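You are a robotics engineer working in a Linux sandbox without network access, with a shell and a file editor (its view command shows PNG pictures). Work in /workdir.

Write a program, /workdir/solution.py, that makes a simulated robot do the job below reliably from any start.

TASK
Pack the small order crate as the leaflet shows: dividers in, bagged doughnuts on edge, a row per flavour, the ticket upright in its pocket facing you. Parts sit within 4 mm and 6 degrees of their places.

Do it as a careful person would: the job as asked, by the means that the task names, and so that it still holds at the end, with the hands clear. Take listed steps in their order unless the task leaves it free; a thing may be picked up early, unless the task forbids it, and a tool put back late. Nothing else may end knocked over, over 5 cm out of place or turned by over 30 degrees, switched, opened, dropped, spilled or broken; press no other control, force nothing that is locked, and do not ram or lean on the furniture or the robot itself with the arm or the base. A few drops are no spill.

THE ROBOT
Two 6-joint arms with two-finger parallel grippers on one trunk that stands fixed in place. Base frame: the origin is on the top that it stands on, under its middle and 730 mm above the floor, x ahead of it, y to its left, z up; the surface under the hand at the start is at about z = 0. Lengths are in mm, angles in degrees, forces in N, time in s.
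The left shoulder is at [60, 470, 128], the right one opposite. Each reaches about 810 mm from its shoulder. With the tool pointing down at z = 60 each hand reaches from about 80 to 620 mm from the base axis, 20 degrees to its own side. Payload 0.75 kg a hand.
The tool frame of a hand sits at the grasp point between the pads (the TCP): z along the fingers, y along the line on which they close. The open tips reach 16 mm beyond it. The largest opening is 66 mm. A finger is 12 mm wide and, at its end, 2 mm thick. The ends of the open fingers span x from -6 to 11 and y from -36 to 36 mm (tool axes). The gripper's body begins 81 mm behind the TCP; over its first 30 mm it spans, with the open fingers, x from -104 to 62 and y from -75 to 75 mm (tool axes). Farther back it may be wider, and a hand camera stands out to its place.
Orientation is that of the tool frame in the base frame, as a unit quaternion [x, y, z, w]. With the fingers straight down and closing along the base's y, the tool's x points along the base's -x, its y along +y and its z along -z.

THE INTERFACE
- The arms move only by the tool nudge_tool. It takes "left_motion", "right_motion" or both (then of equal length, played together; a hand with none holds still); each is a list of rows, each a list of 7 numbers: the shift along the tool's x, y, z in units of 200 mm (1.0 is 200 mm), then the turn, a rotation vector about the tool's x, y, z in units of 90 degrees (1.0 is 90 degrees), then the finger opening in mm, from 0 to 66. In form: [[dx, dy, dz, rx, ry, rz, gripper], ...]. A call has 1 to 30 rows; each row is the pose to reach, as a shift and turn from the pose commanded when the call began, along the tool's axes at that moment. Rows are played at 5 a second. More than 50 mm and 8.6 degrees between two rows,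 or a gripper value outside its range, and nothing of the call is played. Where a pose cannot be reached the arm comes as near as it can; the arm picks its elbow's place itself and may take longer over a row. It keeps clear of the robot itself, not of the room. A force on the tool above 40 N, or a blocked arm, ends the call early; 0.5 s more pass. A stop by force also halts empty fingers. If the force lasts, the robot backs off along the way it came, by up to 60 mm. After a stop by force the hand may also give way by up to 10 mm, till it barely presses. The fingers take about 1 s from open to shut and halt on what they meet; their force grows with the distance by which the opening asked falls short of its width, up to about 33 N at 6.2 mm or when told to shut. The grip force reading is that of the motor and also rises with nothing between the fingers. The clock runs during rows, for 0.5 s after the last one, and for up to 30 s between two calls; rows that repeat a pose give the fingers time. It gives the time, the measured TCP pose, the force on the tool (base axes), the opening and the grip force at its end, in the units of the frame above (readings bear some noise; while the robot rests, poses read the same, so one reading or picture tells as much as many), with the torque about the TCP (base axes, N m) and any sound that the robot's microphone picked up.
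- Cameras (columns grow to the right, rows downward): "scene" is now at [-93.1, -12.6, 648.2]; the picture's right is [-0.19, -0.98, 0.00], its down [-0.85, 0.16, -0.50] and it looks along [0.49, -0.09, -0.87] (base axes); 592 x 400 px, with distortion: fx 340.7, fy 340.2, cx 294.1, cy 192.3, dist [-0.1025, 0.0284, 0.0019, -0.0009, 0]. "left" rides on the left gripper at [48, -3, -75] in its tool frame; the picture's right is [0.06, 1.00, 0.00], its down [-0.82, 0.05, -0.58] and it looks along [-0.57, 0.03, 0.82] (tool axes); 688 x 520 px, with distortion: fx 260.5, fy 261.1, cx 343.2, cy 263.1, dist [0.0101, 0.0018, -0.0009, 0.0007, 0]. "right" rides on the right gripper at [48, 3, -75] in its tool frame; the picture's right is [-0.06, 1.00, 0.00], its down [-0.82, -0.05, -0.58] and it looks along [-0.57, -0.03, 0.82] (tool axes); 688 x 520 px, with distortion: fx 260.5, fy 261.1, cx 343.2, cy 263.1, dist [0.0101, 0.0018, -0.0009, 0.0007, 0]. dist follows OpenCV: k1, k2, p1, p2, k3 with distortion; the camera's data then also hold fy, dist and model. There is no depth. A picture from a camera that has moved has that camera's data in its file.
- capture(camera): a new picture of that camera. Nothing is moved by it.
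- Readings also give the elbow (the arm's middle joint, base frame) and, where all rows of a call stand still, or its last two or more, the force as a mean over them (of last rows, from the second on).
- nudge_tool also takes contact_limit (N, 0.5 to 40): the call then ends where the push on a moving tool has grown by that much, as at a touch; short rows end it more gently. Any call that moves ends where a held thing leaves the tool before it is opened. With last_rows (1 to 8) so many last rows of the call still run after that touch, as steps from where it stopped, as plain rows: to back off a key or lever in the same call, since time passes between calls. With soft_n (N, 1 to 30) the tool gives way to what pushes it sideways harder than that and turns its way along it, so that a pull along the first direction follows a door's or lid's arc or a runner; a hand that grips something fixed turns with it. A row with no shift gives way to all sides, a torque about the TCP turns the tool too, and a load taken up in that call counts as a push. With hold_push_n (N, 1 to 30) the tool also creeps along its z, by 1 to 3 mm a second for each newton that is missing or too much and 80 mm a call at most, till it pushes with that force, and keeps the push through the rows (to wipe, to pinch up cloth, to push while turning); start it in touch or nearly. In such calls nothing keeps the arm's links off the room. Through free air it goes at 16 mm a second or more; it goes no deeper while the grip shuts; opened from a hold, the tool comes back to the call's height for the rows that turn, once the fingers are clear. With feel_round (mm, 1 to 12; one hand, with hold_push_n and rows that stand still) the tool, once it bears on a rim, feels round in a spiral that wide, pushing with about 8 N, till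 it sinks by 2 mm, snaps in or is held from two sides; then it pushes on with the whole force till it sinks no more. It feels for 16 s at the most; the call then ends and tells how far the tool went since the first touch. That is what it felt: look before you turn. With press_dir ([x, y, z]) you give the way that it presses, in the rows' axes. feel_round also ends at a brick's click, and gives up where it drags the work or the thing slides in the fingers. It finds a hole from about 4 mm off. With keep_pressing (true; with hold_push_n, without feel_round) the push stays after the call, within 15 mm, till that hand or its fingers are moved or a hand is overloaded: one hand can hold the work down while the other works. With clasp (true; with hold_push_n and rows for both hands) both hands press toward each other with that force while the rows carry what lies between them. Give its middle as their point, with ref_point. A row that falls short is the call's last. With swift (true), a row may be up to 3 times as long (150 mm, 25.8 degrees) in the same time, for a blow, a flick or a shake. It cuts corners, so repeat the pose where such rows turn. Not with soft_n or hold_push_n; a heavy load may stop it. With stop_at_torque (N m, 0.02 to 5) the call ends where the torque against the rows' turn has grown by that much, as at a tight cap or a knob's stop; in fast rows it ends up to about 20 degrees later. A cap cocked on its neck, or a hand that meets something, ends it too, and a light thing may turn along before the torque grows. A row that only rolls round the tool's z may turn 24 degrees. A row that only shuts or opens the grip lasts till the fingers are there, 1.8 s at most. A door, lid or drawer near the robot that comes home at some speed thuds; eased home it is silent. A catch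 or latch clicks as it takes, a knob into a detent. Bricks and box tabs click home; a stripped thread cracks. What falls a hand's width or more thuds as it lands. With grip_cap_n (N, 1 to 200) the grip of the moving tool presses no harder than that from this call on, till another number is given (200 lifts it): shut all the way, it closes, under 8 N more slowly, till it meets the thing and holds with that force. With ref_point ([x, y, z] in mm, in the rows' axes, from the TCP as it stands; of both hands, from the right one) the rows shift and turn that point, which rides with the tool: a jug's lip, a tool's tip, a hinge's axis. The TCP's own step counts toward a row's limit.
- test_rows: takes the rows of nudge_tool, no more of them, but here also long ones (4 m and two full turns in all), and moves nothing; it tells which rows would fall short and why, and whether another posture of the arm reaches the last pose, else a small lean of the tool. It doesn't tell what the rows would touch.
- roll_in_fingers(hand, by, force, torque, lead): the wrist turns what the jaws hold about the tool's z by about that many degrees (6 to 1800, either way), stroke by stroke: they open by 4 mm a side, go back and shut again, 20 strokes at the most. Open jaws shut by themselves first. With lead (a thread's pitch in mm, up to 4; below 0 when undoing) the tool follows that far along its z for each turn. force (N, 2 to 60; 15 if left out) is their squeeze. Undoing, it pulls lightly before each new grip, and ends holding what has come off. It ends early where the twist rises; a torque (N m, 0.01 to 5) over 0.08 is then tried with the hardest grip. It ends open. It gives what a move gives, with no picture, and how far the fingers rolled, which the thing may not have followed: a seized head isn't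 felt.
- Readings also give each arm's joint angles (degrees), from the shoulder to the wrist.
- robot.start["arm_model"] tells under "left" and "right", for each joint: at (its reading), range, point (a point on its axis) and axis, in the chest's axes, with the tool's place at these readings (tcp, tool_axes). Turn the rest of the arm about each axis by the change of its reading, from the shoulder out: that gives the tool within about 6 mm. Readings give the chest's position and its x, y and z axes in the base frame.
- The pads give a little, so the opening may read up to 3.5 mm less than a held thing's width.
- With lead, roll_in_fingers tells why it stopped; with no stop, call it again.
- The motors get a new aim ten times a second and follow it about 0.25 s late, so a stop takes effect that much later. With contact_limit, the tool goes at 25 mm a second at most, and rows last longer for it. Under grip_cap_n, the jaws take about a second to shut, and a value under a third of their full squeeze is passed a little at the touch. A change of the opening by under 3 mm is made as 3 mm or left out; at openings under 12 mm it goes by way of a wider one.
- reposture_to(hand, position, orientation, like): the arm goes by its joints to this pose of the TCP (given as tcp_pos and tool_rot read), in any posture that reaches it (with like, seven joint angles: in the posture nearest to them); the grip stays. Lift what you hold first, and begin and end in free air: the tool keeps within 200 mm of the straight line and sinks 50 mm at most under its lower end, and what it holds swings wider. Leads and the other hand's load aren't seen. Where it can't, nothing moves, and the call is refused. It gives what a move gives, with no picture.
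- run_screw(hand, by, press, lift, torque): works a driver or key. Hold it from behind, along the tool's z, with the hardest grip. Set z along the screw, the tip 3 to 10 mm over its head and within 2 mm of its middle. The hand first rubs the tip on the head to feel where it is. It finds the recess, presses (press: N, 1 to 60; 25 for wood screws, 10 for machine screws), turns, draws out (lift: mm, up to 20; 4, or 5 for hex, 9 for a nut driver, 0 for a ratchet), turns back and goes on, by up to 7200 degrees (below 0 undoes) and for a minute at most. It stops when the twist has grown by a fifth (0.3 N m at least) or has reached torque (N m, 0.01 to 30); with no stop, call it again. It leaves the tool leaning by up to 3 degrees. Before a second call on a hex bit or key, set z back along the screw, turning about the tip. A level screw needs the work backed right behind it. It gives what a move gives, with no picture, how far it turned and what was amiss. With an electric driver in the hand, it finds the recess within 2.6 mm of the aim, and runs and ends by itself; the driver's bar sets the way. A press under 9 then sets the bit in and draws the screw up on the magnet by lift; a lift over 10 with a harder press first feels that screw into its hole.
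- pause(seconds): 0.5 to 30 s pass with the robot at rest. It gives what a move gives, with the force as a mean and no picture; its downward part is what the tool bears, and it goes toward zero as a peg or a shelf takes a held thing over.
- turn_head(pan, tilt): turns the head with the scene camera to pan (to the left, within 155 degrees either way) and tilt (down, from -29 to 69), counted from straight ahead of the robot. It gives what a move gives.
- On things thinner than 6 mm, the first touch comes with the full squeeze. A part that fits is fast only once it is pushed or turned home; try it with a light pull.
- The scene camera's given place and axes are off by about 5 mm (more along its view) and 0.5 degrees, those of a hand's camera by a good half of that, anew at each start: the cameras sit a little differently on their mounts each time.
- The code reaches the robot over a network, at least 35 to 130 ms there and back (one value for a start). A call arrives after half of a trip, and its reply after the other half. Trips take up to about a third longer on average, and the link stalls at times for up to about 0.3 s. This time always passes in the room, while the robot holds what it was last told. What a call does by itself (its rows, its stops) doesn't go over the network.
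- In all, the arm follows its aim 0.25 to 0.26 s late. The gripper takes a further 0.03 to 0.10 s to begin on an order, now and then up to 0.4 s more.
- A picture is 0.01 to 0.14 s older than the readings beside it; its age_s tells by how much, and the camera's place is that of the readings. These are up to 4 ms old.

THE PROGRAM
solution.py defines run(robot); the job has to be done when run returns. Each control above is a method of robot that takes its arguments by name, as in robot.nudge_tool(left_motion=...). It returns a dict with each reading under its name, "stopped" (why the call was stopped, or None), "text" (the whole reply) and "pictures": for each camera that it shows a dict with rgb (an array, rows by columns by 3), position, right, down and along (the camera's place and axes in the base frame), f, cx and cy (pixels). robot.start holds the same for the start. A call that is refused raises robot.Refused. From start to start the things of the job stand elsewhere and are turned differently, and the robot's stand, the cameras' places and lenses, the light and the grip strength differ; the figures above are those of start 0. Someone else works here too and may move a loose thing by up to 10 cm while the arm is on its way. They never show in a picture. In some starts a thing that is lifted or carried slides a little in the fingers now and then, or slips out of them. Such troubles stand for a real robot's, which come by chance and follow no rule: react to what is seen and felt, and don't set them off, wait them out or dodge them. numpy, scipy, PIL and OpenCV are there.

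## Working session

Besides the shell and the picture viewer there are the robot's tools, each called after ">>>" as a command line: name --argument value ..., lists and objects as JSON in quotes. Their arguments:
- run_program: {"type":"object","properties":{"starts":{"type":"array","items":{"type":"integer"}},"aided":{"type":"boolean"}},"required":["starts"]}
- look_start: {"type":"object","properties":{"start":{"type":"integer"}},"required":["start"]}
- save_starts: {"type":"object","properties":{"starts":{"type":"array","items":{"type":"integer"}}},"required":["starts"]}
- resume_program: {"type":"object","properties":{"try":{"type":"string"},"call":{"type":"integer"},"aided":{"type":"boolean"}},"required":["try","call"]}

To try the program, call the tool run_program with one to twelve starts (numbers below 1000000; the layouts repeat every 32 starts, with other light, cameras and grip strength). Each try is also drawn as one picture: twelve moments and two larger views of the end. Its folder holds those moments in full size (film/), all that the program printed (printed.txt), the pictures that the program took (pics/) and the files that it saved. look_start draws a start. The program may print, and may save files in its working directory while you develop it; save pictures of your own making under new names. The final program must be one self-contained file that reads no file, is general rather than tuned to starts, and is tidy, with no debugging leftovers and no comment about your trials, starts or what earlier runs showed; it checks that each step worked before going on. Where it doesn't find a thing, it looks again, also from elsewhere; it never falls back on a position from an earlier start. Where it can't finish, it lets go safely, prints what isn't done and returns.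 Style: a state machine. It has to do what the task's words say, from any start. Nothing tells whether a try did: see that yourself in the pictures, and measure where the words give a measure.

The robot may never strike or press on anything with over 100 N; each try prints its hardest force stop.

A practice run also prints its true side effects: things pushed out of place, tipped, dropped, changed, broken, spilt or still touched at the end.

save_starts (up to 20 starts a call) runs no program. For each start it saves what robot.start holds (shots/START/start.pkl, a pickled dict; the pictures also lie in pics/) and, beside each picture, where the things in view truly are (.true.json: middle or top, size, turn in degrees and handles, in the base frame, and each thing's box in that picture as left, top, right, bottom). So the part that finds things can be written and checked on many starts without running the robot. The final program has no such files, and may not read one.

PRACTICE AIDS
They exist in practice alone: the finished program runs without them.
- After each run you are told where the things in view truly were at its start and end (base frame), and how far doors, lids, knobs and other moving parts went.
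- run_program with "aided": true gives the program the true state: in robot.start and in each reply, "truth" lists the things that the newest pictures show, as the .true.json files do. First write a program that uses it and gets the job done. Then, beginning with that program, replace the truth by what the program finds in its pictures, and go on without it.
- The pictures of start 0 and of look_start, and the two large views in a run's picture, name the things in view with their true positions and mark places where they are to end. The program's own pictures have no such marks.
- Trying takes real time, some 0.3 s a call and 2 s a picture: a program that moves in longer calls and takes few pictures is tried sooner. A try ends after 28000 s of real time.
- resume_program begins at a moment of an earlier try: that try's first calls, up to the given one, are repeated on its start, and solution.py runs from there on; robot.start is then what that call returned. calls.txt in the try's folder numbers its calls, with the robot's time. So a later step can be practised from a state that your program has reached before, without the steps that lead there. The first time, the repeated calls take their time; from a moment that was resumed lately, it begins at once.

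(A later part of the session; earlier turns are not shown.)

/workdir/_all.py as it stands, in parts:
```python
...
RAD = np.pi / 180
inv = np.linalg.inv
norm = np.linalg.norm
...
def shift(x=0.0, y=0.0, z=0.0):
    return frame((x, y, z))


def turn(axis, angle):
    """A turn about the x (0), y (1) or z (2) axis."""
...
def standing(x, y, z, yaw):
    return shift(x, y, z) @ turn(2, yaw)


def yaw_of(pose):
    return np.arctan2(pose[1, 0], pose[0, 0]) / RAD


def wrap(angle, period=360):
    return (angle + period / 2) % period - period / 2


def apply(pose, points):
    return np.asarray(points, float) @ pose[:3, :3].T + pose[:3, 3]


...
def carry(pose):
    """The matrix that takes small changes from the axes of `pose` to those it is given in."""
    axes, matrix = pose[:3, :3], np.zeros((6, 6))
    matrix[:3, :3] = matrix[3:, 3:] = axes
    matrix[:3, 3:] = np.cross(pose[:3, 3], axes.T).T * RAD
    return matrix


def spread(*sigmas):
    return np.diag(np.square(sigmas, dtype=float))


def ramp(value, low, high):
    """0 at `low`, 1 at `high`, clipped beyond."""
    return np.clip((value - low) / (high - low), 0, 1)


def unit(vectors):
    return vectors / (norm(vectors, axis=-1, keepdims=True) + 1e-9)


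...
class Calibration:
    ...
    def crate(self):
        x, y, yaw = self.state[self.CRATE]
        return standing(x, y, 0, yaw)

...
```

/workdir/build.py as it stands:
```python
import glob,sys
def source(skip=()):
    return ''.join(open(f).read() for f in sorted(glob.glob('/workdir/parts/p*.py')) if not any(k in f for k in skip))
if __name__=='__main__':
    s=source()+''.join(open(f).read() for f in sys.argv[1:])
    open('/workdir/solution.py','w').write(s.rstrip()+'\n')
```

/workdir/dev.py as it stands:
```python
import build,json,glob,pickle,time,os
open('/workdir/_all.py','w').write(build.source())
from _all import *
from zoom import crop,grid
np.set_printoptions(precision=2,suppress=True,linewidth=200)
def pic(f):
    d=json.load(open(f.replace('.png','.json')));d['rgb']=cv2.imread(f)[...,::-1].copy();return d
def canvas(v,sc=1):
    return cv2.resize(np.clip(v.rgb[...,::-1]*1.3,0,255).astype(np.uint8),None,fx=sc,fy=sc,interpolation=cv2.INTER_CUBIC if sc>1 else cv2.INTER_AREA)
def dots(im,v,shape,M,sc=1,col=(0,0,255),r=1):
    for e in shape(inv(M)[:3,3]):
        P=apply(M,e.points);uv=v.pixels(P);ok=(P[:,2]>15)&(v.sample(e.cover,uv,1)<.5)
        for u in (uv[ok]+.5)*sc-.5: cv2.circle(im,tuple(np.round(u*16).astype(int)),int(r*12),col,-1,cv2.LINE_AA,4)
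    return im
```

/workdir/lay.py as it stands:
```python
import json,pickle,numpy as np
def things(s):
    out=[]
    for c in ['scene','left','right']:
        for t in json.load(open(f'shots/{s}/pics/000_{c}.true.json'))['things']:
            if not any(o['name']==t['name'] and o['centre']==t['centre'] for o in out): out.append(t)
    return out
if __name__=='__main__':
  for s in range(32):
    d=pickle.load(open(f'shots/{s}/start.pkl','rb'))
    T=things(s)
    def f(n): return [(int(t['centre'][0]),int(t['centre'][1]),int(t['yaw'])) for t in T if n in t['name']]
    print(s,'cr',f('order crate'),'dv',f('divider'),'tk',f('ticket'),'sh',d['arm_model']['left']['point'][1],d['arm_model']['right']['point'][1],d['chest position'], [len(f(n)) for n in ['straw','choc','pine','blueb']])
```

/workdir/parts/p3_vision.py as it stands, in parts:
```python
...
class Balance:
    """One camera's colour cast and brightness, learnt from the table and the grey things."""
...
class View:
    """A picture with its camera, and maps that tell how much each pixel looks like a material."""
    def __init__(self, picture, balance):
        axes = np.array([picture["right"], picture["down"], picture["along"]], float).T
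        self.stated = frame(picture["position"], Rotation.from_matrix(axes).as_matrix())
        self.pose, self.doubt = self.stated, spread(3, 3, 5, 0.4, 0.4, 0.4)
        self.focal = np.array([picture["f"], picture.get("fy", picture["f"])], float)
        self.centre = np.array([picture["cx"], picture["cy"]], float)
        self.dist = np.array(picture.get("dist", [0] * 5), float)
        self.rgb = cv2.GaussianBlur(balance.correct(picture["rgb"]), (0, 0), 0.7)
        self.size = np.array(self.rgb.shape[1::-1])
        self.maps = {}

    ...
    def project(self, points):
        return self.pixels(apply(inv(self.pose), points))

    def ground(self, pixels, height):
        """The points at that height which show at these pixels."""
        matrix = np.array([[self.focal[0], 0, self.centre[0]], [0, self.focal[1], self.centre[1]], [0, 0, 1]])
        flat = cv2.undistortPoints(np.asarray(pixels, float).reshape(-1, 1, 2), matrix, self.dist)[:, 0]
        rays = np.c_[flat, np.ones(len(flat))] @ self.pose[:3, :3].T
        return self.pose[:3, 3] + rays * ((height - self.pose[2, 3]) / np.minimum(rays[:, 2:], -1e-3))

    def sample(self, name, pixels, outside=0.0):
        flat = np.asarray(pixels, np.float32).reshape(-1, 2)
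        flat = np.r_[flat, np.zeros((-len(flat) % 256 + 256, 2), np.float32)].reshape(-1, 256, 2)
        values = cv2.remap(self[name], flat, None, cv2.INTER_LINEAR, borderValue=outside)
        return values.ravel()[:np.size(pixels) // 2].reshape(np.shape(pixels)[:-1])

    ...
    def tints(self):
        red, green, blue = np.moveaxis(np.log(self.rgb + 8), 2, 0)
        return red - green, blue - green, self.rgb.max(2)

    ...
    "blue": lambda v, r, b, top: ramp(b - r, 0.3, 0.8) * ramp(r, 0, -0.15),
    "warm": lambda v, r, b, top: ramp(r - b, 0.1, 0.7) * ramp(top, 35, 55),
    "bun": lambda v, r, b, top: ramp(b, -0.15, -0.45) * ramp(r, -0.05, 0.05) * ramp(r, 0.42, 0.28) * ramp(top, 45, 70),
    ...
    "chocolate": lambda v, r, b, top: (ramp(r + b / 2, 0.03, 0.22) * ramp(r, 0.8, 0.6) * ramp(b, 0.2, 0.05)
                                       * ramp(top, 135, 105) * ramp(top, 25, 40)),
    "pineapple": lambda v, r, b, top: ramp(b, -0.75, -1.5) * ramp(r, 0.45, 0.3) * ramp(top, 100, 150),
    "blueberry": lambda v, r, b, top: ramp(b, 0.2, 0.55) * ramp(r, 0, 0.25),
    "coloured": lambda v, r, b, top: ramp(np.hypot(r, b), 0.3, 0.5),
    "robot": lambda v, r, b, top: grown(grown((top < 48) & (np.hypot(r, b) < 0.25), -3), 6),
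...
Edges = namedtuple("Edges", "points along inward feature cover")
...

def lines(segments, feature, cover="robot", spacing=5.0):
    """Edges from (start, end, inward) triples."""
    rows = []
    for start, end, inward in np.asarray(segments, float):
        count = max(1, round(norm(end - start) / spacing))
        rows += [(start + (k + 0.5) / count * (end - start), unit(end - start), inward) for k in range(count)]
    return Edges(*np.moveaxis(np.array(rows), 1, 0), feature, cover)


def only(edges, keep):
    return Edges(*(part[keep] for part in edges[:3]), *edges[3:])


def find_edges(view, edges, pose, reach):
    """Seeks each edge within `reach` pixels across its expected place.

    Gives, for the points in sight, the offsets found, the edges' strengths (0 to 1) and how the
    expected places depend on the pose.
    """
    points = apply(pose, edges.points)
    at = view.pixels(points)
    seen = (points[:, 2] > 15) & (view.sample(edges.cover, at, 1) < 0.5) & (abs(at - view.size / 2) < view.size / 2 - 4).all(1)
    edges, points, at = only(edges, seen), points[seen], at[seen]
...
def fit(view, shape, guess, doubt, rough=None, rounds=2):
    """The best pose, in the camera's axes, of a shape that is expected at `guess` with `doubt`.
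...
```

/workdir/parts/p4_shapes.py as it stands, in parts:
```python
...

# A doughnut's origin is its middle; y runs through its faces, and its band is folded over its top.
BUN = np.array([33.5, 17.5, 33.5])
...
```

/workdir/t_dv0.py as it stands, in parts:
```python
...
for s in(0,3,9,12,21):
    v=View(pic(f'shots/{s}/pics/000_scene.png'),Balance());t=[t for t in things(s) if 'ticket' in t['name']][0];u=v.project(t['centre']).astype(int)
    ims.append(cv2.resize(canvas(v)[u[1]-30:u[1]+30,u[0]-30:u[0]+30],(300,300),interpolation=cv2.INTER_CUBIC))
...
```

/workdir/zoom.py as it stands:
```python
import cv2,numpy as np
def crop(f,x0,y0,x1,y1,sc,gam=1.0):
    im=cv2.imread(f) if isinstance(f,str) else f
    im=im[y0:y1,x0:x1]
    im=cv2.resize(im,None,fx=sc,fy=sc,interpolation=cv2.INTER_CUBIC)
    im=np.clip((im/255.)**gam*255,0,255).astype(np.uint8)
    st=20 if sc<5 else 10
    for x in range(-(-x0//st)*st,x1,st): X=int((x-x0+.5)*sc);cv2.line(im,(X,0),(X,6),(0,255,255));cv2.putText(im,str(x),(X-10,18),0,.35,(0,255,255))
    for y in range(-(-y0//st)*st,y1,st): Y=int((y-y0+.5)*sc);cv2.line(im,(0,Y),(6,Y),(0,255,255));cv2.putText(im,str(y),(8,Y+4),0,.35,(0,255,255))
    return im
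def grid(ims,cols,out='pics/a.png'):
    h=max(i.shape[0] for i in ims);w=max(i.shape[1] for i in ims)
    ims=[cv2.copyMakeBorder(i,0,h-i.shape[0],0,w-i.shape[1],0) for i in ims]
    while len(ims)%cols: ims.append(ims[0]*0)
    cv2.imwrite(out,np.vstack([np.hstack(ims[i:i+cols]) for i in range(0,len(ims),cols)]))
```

View /workdir/pics/a.png

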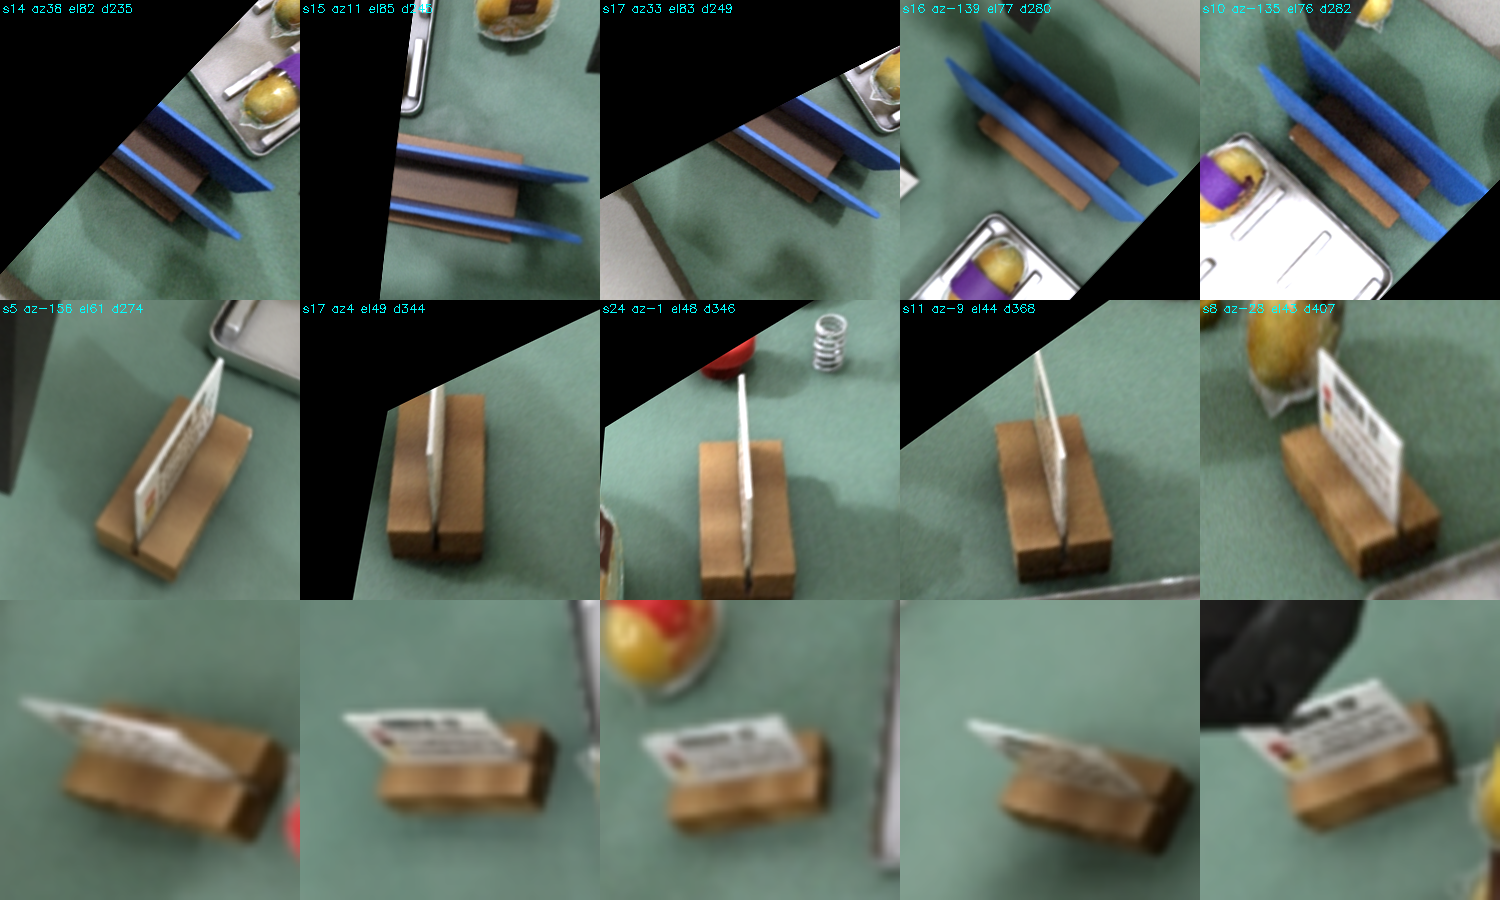

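```bash
cd /workdir
python - <<'E'
s=open('parts/p3_vision.py').read()
i=s.index('def lines(');j=s.index('def only(')
s=s[:i]+'''def lines(segments, feature, cover="robot", spacing=5.0):
    """Edges from (start, end, inward) triples."""
    start, end, inward = np.moveaxis(np.asarray(segments, float).reshape(-1, 3, 3), 1, 0)
    counts = np.maximum(1, np.round(norm(end - start, axis=1) / spacing)).astype(int)
    which = np.repeat(np.arange(len(counts)), counts)
    share = (np.arange(len(which)) - (np.cumsum(counts) - counts)[which] + 0.5) / counts[which]
    return Edges(start[which] + share[:, None] * (end - start)[which], unit(end - start)[which], inward[which], feature, cover)


def outline(corners, eye, feature, spacing=5.0):
    """The silhouette of the convex body with these corners."""
    middle = corners.mean(0)
    ahead = unit(middle - eye)
    right = unit(np.cross(ahead, [0.3, 0.9, 0.1]))
    sight = (corners - eye) @ np.array([right, np.cross(ahead, right), ahead]).T
    hull = cv2.convexHull((1000 * sight[:, :2] / np.maximum(sight[:, 2:], 1)).astype(np.float32), returnPoints=False)
    start = corners[hull[:, 0]]
    end = np.roll(start, 1, 0)
    return lines(np.stack([start, end, unit(middle - (start + end) / 2)], 1), feature, spacing=spacing)


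'''+s[j:]
s=s.replace('''    "coloured": lambda''','''    "wood": lambda v, r, b, top: ramp(r, 0.1, 0.28) * ramp(r, 0.8, 0.65) * ramp(b, -0.1, -0.28) * ramp(b, -1.0, -0.8),
    "coloured": lambda''')
s=s.replace('''ramp(top, 25, 40)),
    "pineapple": lambda v, r, b, top: ramp(b, -0.75, -1.5) * ramp(r, 0.45, 0.3) * ramp(top, 100, 150),''','''ramp(top, 18, 30)),
    "pineapple": lambda v, r, b, top: ramp(b, -0.75, -1.5) * ramp(r, 0.45, 0.3),''')
s=s.replace("ramp(r - b, 0.1, 0.7) * ramp(top, 35, 55)","ramp(r - b, 0.1, 0.7) * ramp(top, 25, 40)")
s=s.replace("red, green, blue = np.moveaxis(np.log(self.rgb + 8), 2, 0)","red, green, blue = np.moveaxis(np.log(self.rgb + 8), 2, 0)")
s+='''def locate(view, shape, guess, doubt, rough=None, rounds=2):
    """Like `fit`, but with both poses in the base frame and the camera's own doubt added."""
    guess = inv(view.pose) @ guess
    lever = carry(inv(guess))
    found = fit(view, shape, guess, doubt + lever @ view.doubt @ lever.T, rough, rounds)
    return found._replace(pose=view.pose @ found.pose)


def on_table(sigma, sigma_yaw, sigma_height=0.5):
    """The doubt about a thing that is known to stand upright."""
    return spread(sigma, sigma, sigma_height, 0.3, 0.3, sigma_yaw)


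'''
s=s.replace("self.stated, spread(3, 3, 5, 0.4, 0.4, 0.4)","self.stated, spread(0, 0, 0, 0, 0, 0)")
open('parts/p3_vision.py','w').write(s)
s=open('parts/p4_shapes.py').read()
i=s.index("# A doughnut's origin")
s=s[:i]+'''def box(half_x, half_y, low, high):
    return np.array(list(product((-half_x, half_x), (-half_y, half_y), (low, high))), float)


# A part's origin is its middle; x runs along it, y through its faces and z up.
FLAVOURS = ("strawberry", "chocolate", "pineapple", "blueberry")
BUN = np.array([(radius * np.cos(angle), side * y, radius * np.sin(angle))
                for radius, y in ((34.0, 4), (31.5, 11), (25, 16), (15, 18.5)) for side in (-1, 1)
                for angle in np.arange(0, 360, 10) * RAD])
BAND_HALF_WIDTH = 10.5
BAND_FOLD = np.array([(20.0, 20.0), (19.0, 25.0), (16.5, 30.7), (12.0, 35.0)])


def doughnut_shape(flavour):
    """The bun's silhouette and the edges of the band that is folded over its top."""
    fold = np.r_[BAND_FOLD, BAND_FOLD[::-1] * [-1, 1]] @ np.array([Y, Z])
    wing = X * BAND_HALF_WIDTH
    normals = unit(np.cross(X, fold[:-1] - fold[1:]))
    sides = np.array([[(a + k * wing, b + k * wing, -k * X) for k in (-1, 1)] for a, b in zip(fold, fold[1:])])
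    ends = np.array([(point - wing, point + wing, inward)
                     for point, inward in zip(fold, [Z, *(-normals[1:] - normals[:-1]), Z])])

    def shape(eye):
        facing = (unit(eye - fold[1:]) * normals).sum(1) > 0.05
        border = np.r_[False, facing] != np.r_[facing, False]
        bun = outline(BUN, eye, "warm", 3.5)
        bare = (abs(bun.points[:, 0]) > BAND_HALF_WIDTH + 7) | (bun.points[:, 2] < -10)
        return [only(bun, bare), lines(np.r_[sides[facing].reshape(-1, 3, 3), ends[border]], flavour, spacing=2.5)]
    return shape


DIVIDER, DIVIDER_PITCH = box(92.5, 2, -38, 38), 40.0
TICKET, TICKET_BLOCK = box(35, 1, -31, 31), box(41, 20, -39, -15)
TRAY = box(86, 95, 4, 16)


def divider_shape(eye):
    side = Y * np.sign(eye[1])
    crease = [(2 * side + (-90, 0, 38), 2 * side + (90, 0, 38), -side)] if abs(eye[1]) > 8 else []
    return [outline(DIVIDER, eye, "blue", 3), lines(crease, "light")]


def divider_pair_shape(eye):
    return [edges._replace(points=edges.points + offset)
            for offset in np.outer((-0.5, 0.5), Y * DIVIDER_PITCH) for edges in divider_shape(eye - offset)]


def ticket_shape(eye):
    edges = outline(TICKET, eye, "light", 2)
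    return [only(edges, edges.points[:, 2] > -13)]


def ticket_in_block_shape(eye):
    return ticket_shape(eye) + [outline(TICKET_BLOCK, eye, "wood", 3)]


def tray_shape(eye):
    return [outline(TRAY, eye, "not table")]


'''
open('parts/p4_shapes.py','w').write(s)
E
cat > parts/p5_search.py <<'E'
# ---------------------------------------------------------------------------- finding things on the table

CELL = 5.0
GRID = np.stack(np.meshgrid(np.arange(-200, 850, CELL), np.arange(-1000, 800, CELL), [0.0], indexing="ij"), -1)[:, :, 0]


def upright(pose, height=None):
    return standing(pose[0, 3], pose[1, 3], pose[2, 3] if height is None else height, yaw_of(pose))


def gap(a, b):
    """The distance along the table between two poses."""
    return norm(a[:2, 3] - b[:2, 3])


def distinct(fits, apart):
    """The fits from the best down, without those that lie near a better one."""
    kept = []
    for found in sorted(fits, key=lambda f: -f.score):
        if all(gap(found.pose, other.pose) > apart for other in kept):
            kept.append(found)
    return kept


def blobs(view, name, height, least, most=np.inf):
    """The middles of the patches of a material whose areas (mm², at that height) lie in a range."""
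    _, _, stats, centres = cv2.connectedComponentsWithStats((view[name] > 0.5).astype(np.uint8))
    if len(centres) < 2:
        return []
    middles = view.ground(centres[1:], height)
    areas = stats[1:, cv2.CC_STAT_AREA] * (apply(inv(view.pose), middles)[:, 2] / view.focal[0]) ** 2
    keep = (areas > least) & (areas < most) & (middles > GRID[0, 0] - Z).all(1) & (middles[:, :2] < GRID[-1, -1, :2]).all(1)
    return list(middles[keep][np.argsort(-areas[keep])])


def rectangles(view, half_x, half_y, height, count):
    """Poses at which a rectangle of this size best covers something that lies clear on the table."""
    taken = view.sample("not table", view.project(GRID[::2, ::2] + Z * height), 0.5)
    cells = np.stack(np.meshgrid(*[np.arange(-20, 21) * 2 * CELL] * 2, [0.0], indexing="ij"), -1)[:, :, 0]
    yaws, scores = np.arange(0, 180, 10), []
    for yaw in yaws:
        beyond = (abs(apply(turn(2, -yaw), cells)[..., :2]) - (half_x, half_y)).max(-1)
        inside, around = beyond < 0, (beyond > 8) & (beyond < 35)
        scores.append(cv2.filter2D(taken, -1, 2 * inside / inside.sum() - around / around.sum()))
    scores, poses = np.array(scores), []
    for _ in range(count):
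        k, i, j = np.unravel_index(scores.argmax(), scores.shape)
        poses.append(standing(*GRID[2 * i, 2 * j], yaws[k]))
        scores[abs(wrap(yaws - yaws[k], 180)) < 35, max(i - 5, 0):i + 6, max(j - 5, 0):j + 6] = 0
    return poses


def find_crate(view):
    fits = [locate(view, crate_outline, seed, on_table(12, 5)) for seed in rectangles(view, 130, 102, 45, 8)]
    best = max(fits, key=lambda f: f.score)
    return upright(best.pose, 0) if best.score > 25 else None


def find_trays(view, crate):
    seeds = [seed for seed in rectangles(view, 86, 95, 10, 14) if gap(seed, crate) > 150]
    fits = [locate(view, tray_shape, seed, on_table(10, 6), rounds=1) for seed in seeds]
    return [upright(found.pose, 0) for found in distinct(fits, 160)[:2] if found.score > 8]


def looks_like_doughnut(view, pose, flavour):
    """From 0 to 1: how well the band's top and the bun's shoulders show in their colours."""
    spots = np.array(list(product(np.linspace(-1, 1, 4), np.linspace(-1, 1, 4), [0])))
    band = view.sample(flavour, view.project(apply(pose, spots * 7 + Z * 34))).mean()
    sides = [view.sample("bun", view.project(apply(pose, spots * (4, 7, 0) + (x, 0, 18)))).mean() for x in (-22, 22)]
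    return np.sqrt(band * (0.7 * max(sides) + 0.3 * min(sides)))


def find_doughnuts(view, flavour, near=None):
    """The fits, best first, of the doughnuts of a flavour (within 150 mm of a pose)."""
    shape, fits = doughnut_shape(flavour), []
    for x, y, _ in blobs(view, flavour, 68, 90, 3000)[:14]:
        seed = standing(x, y, 37, 0)
        if near is None or gap(seed, near) < 150:
            found = max((locate(view, shape, seed @ turn(2, yaw), on_table(6, 22, 1.5), rounds=1) for yaw in (0, 60, 120)),
                        key=lambda f: f.score)
            fits.append(found._replace(score=found.share * looks_like_doughnut(view, found.pose, flavour)))
    return [found for found in distinct(fits, 35) if found.score > 0.1]


def find_dividers(view, count, crate):
    """The poses of the one or two dividers that stand outside the crate."""
    shape = divider_pair_shape if count == 2 else divider_shape
    fits = [locate(view, shape, standing(x, y, 46, yaw), on_table(15, 12), rounds=1)
            for x, y, _ in blobs(view, "blue", 55, 600)[:3] if gap(shift(x, y), crate) > 140 for yaw in range(0, 180, 30)]
    best = max(fits, key=lambda f: f.score, default=None)
    if best is None or best.score < 8:
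        return []
    return [upright(best.pose, 46) @ shift(y=DIVIDER_PITCH * (k - (count - 1) / 2)) for k in range(count)]


def find_ticket(view):
    fits = [locate(view, ticket_in_block_shape, standing(x, y, 39, yaw), on_table(10, 15), rounds=1)
            for x, y, _ in blobs(view, "wood", 20, 500, 7000)[:8] for yaw in range(0, 180, 45)]
    best = max(fits, key=lambda f: f.score, default=None)
    return upright(best.pose, 39) if best and best.score > 15 else None


E
cat > t_scene.py <<'E'
from dev import *
from lay import things
import sys
def err(p,t,off=0): return '%.0f/%.0f'%(norm(p[:2,3]-t['centre'][:2]),abs(wrap(yaw_of(p)-t['yaw']-off,180)))
for s in map(int,sys.argv[1:]) if sys.argv[1:] else range(32):
    v=View(pic(f'shots/{s}/pics/000_scene.png'),Balance());T=things(s);get=lambda n:[t for t in T if t['name'].endswith(n)];t0=time.time()
    c=find_crate(v);o='%2d cr %s'%(s,err(c,get('order crate')[0]) if c is not None else None)
    if c is None: c=standing(*get('order crate')[0]['centre'],0)
    o+=' tr '+str([(*p[:2,3].round().astype(int).tolist(),int(wrap(yaw_of(p)+90,180))) for p in find_trays(v,c)]).replace(' ','')
    o+=' dv '+' '.join(err(p,min(get('divider'),key=lambda t:norm(p[:2,3]-t['centre'][:2])),90) for p in find_dividers(v,2,c))
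    p=find_ticket(v);o+=' tk %s'%(err(p,get('ticket')[0]) if p is not None else None)
    for fl in FLAVOURS[:3]:
        o+=' |';D=get(fl+' doughnut')
        for f in find_doughnuts(v,fl):
            t=min(D,key=lambda t:norm(f.pose[:2,3]-t['centre'][:2]));d=norm(f.pose[:2,3]-t['centre'][:2]);a=abs(wrap(yaw_of(f.pose)-t['yaw'],180))
            o+=' %s%d%s'%('X' if d>25 else '',f.score*100,'(%s)'%err(f.pose,t) if d<25 and (d>15 or a>12) else '')
    print(o,'%.0fs'%(time.time()-t0))
E
python t_scene.py
```

```text
 0 cr 6/0 tr [(336,183,0),(358,-327,1)] dv 8/1 10/1 tk 2/3 | 57 49 47 | 52 42 26(8/37) | 60 56 55 8s
 1 cr 2/0 tr [(299,-271,-4),(279,224,0)] dv 3/1 3/1 tk 10/1 | 49 46 31(7/15) | 38 36 32(15/15) | 66 49(10/17) 27(19/25) 7s
 2 cr 6/0 tr [(329,175,0),(331,-323,0)] dv 5/0 5/0 tk None | 58 53 39(17/13) | 51 39 37(5/23) | 59 48 X24 8s
 3 cr 12/0 tr [(341,81,0),(335,-426,-89)] dv 11/0 11/0 tk 11/1 | 55 54 49 | 51 48 29(6/45) | 65 54 30(12/27) 8s
 4 cr 7/0 tr [(339,74,0),(374,-382,9)] dv 10/1 10/1 tk 8/1 | 44 41 28(9/47) | 56 55 51 | 53 53 24(10/37) 8s
 5 cr 2/0 tr [(330,178,0),(617,640,-1)] dv 17/1 18/1 tk 5/5 | 48 45 33 | 52 29(16/31) 29 | 53 43 36(25/18) 7s
 6 cr 2/0 tr [(331,175,0),(363,-323,-1)] dv 7/1 7/1 tk 2/2 | 51 51 33 | 57 53 37 | 67 50 26(3/17) 8s
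 7 cr 3/0 tr [(337,175,0),(618,637,0)] dv 3/1 2/1 tk 9/8 | 65 60 48 | 64 54 44(5/13) | 47(0/16) 35(11/18) 34(7/18) 7s
 8 cr 6/1 tr [(328,180,0),(332,-317,0)] dv 3/1 3/1 tk 4/1 | 68 61 34(10/26) | 55 49 39 | 35(14/19) 33(17/23) X23 8s
 9 cr 14/1 tr [(329,138,0),(333,-355,1)] dv 19/0 21/0 tk 12/2 | 49 44 29(10/19) | 47 40 38 | 63 X28 X22 7s
10 cr 8/0 tr [(276,-267,0),(275,223,0)] dv 9/0 10/0 tk 93/34 | 45 39 34(24/5) | 49 47 46 X10 | 45(13/22) 44(18/5) 40 7s
11 cr 5/0 tr [(333,180,0),(397,-302,3)] dv 11/0 11/0 tk 7/9 | 59 52 29(5/27) | 54 36 29(9/32) X14 | 57 52 33(11/42) 6s
12 cr 6/1 tr [(284,-271,0),(278,222,1)] dv 4/1 4/1 tk 18/3 | 64 61 49 | 67 55 26(13/37) | 73 55 46 7s
13 cr 8/0 tr [(338,189,0),(339,-310,0)] dv 12/0 11/0 tk 5/1 | 68 61 42(12/23) | 57 52 X10 | 45 41(9/17) 40 8s
14 cr 14/0 tr [(344,229,0),(376,-266,-16)] dv 21/0 21/0 tk 12/8 | 67(16/2) 51 45 | 48(16/10) 44(16/11) 43(20/2) X10 | 74 71(21/14) 57(18/10) X10 8s
15 cr 8/0 tr [(233,-319,-5),(334,173,0)] dv 12/0 13/0 tk None | 58 51 39(13/17) | 62 54 44 | 53(13/14) 52(2/14) 31(7/21) 8s
16 cr 2/1 tr [(340,227,0),(336,-267,0)] dv 3/0 3/0 tk None | 71 53 26(3/25) | 52 24(17/61) 22(6/38) | 71 63 59 8s
17 cr 4/0 tr [(275,182,-3),(277,-271,0)] dv 8/0 8/0 tk 7/8 | 56 51 36(18/1) | 51 50 40(8/22) X12 | 66 53 22(18/25) 8s
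18 cr 4/0 tr [(340,36,0),(339,-427,0)] dv 11/0 11/0 tk 10/10 | 51 46(5/12) 30 | 50 41 41 X14 | 62 49 24(12/26) 8s
19 cr 6/0 tr [(342,179,0),(342,-319,0)] dv 7/0 7/0 tk 10/4 | 57 34(4/39) 33(6/22) | 52 46 46 | 53(9/16) 45 35(10/21) 8s
20 cr 6/0 tr [(311,166,2),(605,644,0)] dv 9/0 9/0 tk 8/1 | 60 54 30(23/14) | 62 35(12/13) 26(19/43) X12 | 56 35(17/23) 31(19/22) 9s
21 cr 11/0 tr [(339,-264,-4),(289,232,0)] dv  tk 814/42 | 68 55 55 | 59 52 47 X10 | 46(6/13) 38(8/33) 37(2/21) 6s
22 cr 10/0 tr [(336,171,0),(304,-319,-3)] dv 16/0 16/0 tk None | 58 43 35(13/34) | 61 48(7/13) 36(15/18) X10 X10 | 47(15/17) 44 22(23/21) 6s
23 cr 4/0 tr [(335,-25,0),(595,-207,0)] dv 5/1 5/1 tk 705/23 | 59 44 34 | 59 55 40(2/13) | 69 47 24(25/38) 7s
24 cr 2/0 tr [(332,230,0),(331,-272,0)] dv 5/0 5/0 tk 871/67 | 51 45(3/25) 39(3/17) | 58 52 39 | 69 31(17/18) 6s
25 cr 4/0 tr [(332,183,0),(359,-322,-3)] dv 6/0 5/0 tk None | 60 56 36 | 70 56 26(10/48) X15 | 41 36(10/19) X14 6s
26 cr 8/0 tr [(340,183,0),(358,-318,4)] dv 13/0 13/0 tk 8/7 | 55 46 27 | 53 44 25(7/43) | 55 X24 6s
27 cr 20/0 tr [(289,193,0),(311,-303,6)] dv 15/0 15/0 tk 24/1 | 65(17/4) 54(21/5) 41(16/15) | 53 39(19/11) 34(13/24) X14 | 57(16/8) 44(15/14) 35(14/19) X10 6s
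28 cr 10/0 tr [(334,-30,0),(367,-537,6)] dv 18/0 18/0 tk 13/0 | 70 58(18/2) 54 | 56 49(18/2) 48 | 74 67 34(13/33) 6s
29 cr 6/0 tr [(264,172,7),(394,-335,-3)] dv 8/1 8/1 tk 5/7 | 75 59 57 | 70 58 32(8/30) X10 | 75 61 22(19/25) 6s
30 cr 9/0 tr [(277,124,0),(-206,-140,89)] dv 11/0 11/0 tk 6/4 | 56 44 35 | 52 49 39(9/23) | 60 30(20/25) 22(19/20) 6s
31 cr 12/0 tr [(333,167,0),(339,-329,0)] dv 11/0 11/0 tk None | 60 41(7/17) 39 | 46 42 X15 X11 | 59 50 35(10/33) 6s
```

```bash
cd /workdir && cat > t_scene2.py <<'E'
from dev import *
from lay import things
ims=[]
def cut(v,P,ov,r=36,k=3.4):
    u=v.project(np.array(P,float)).astype(int);im=canvas(v,k)
    for sh,M,col in ov: dots(im,v,sh,inv(v.pose)@M,k,col,1.3)
    im=cv2.copyMakeBorder(im,200,200,200,200,0);u=(u*k).astype(int)+200;r=int(r*k);return im[u[1]-r:u[1]+r,u[0]-r:u[0]+r]
for s in(2,10,15,16,22,25):
    v=View(pic(f'shots/{s}/pics/000_scene.png'),Balance());t=[t for t in things(s) if 'ticket' in t['name']][0]
    ims.append(cut(v,t['centre'],[(ticket_in_block_shape,standing(*t['centre'],t['yaw']),(0,0,255))]))
for s,fl in((0,1),(3,1),(4,0),(4,2),(11,2),(16,1),(19,0),(21,2),(25,1),(26,1),(9,2),(24,2)):
    fl=FLAVOURS[fl];v=View(pic(f'shots/{s}/pics/000_scene.png'),Balance());D=[t for t in things(s) if fl in t['name']];F=find_doughnuts(v,fl)
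    def bad(t):
        f=min(F,key=lambda f:norm(f.pose[:2,3]-t['centre'][:2]));return norm(f.pose[:2,3]-t['centre'][:2])+abs(wrap(yaw_of(f.pose)-t['yaw'],180))
    t=max(D,key=bad);ims.append(cut(v,t['centre'],[(doughnut_shape(fl),f.pose,(255,0,0)) for f in F]))
grid(ims,6)
E
python t_scene2.py
```

```text
(no output)
```

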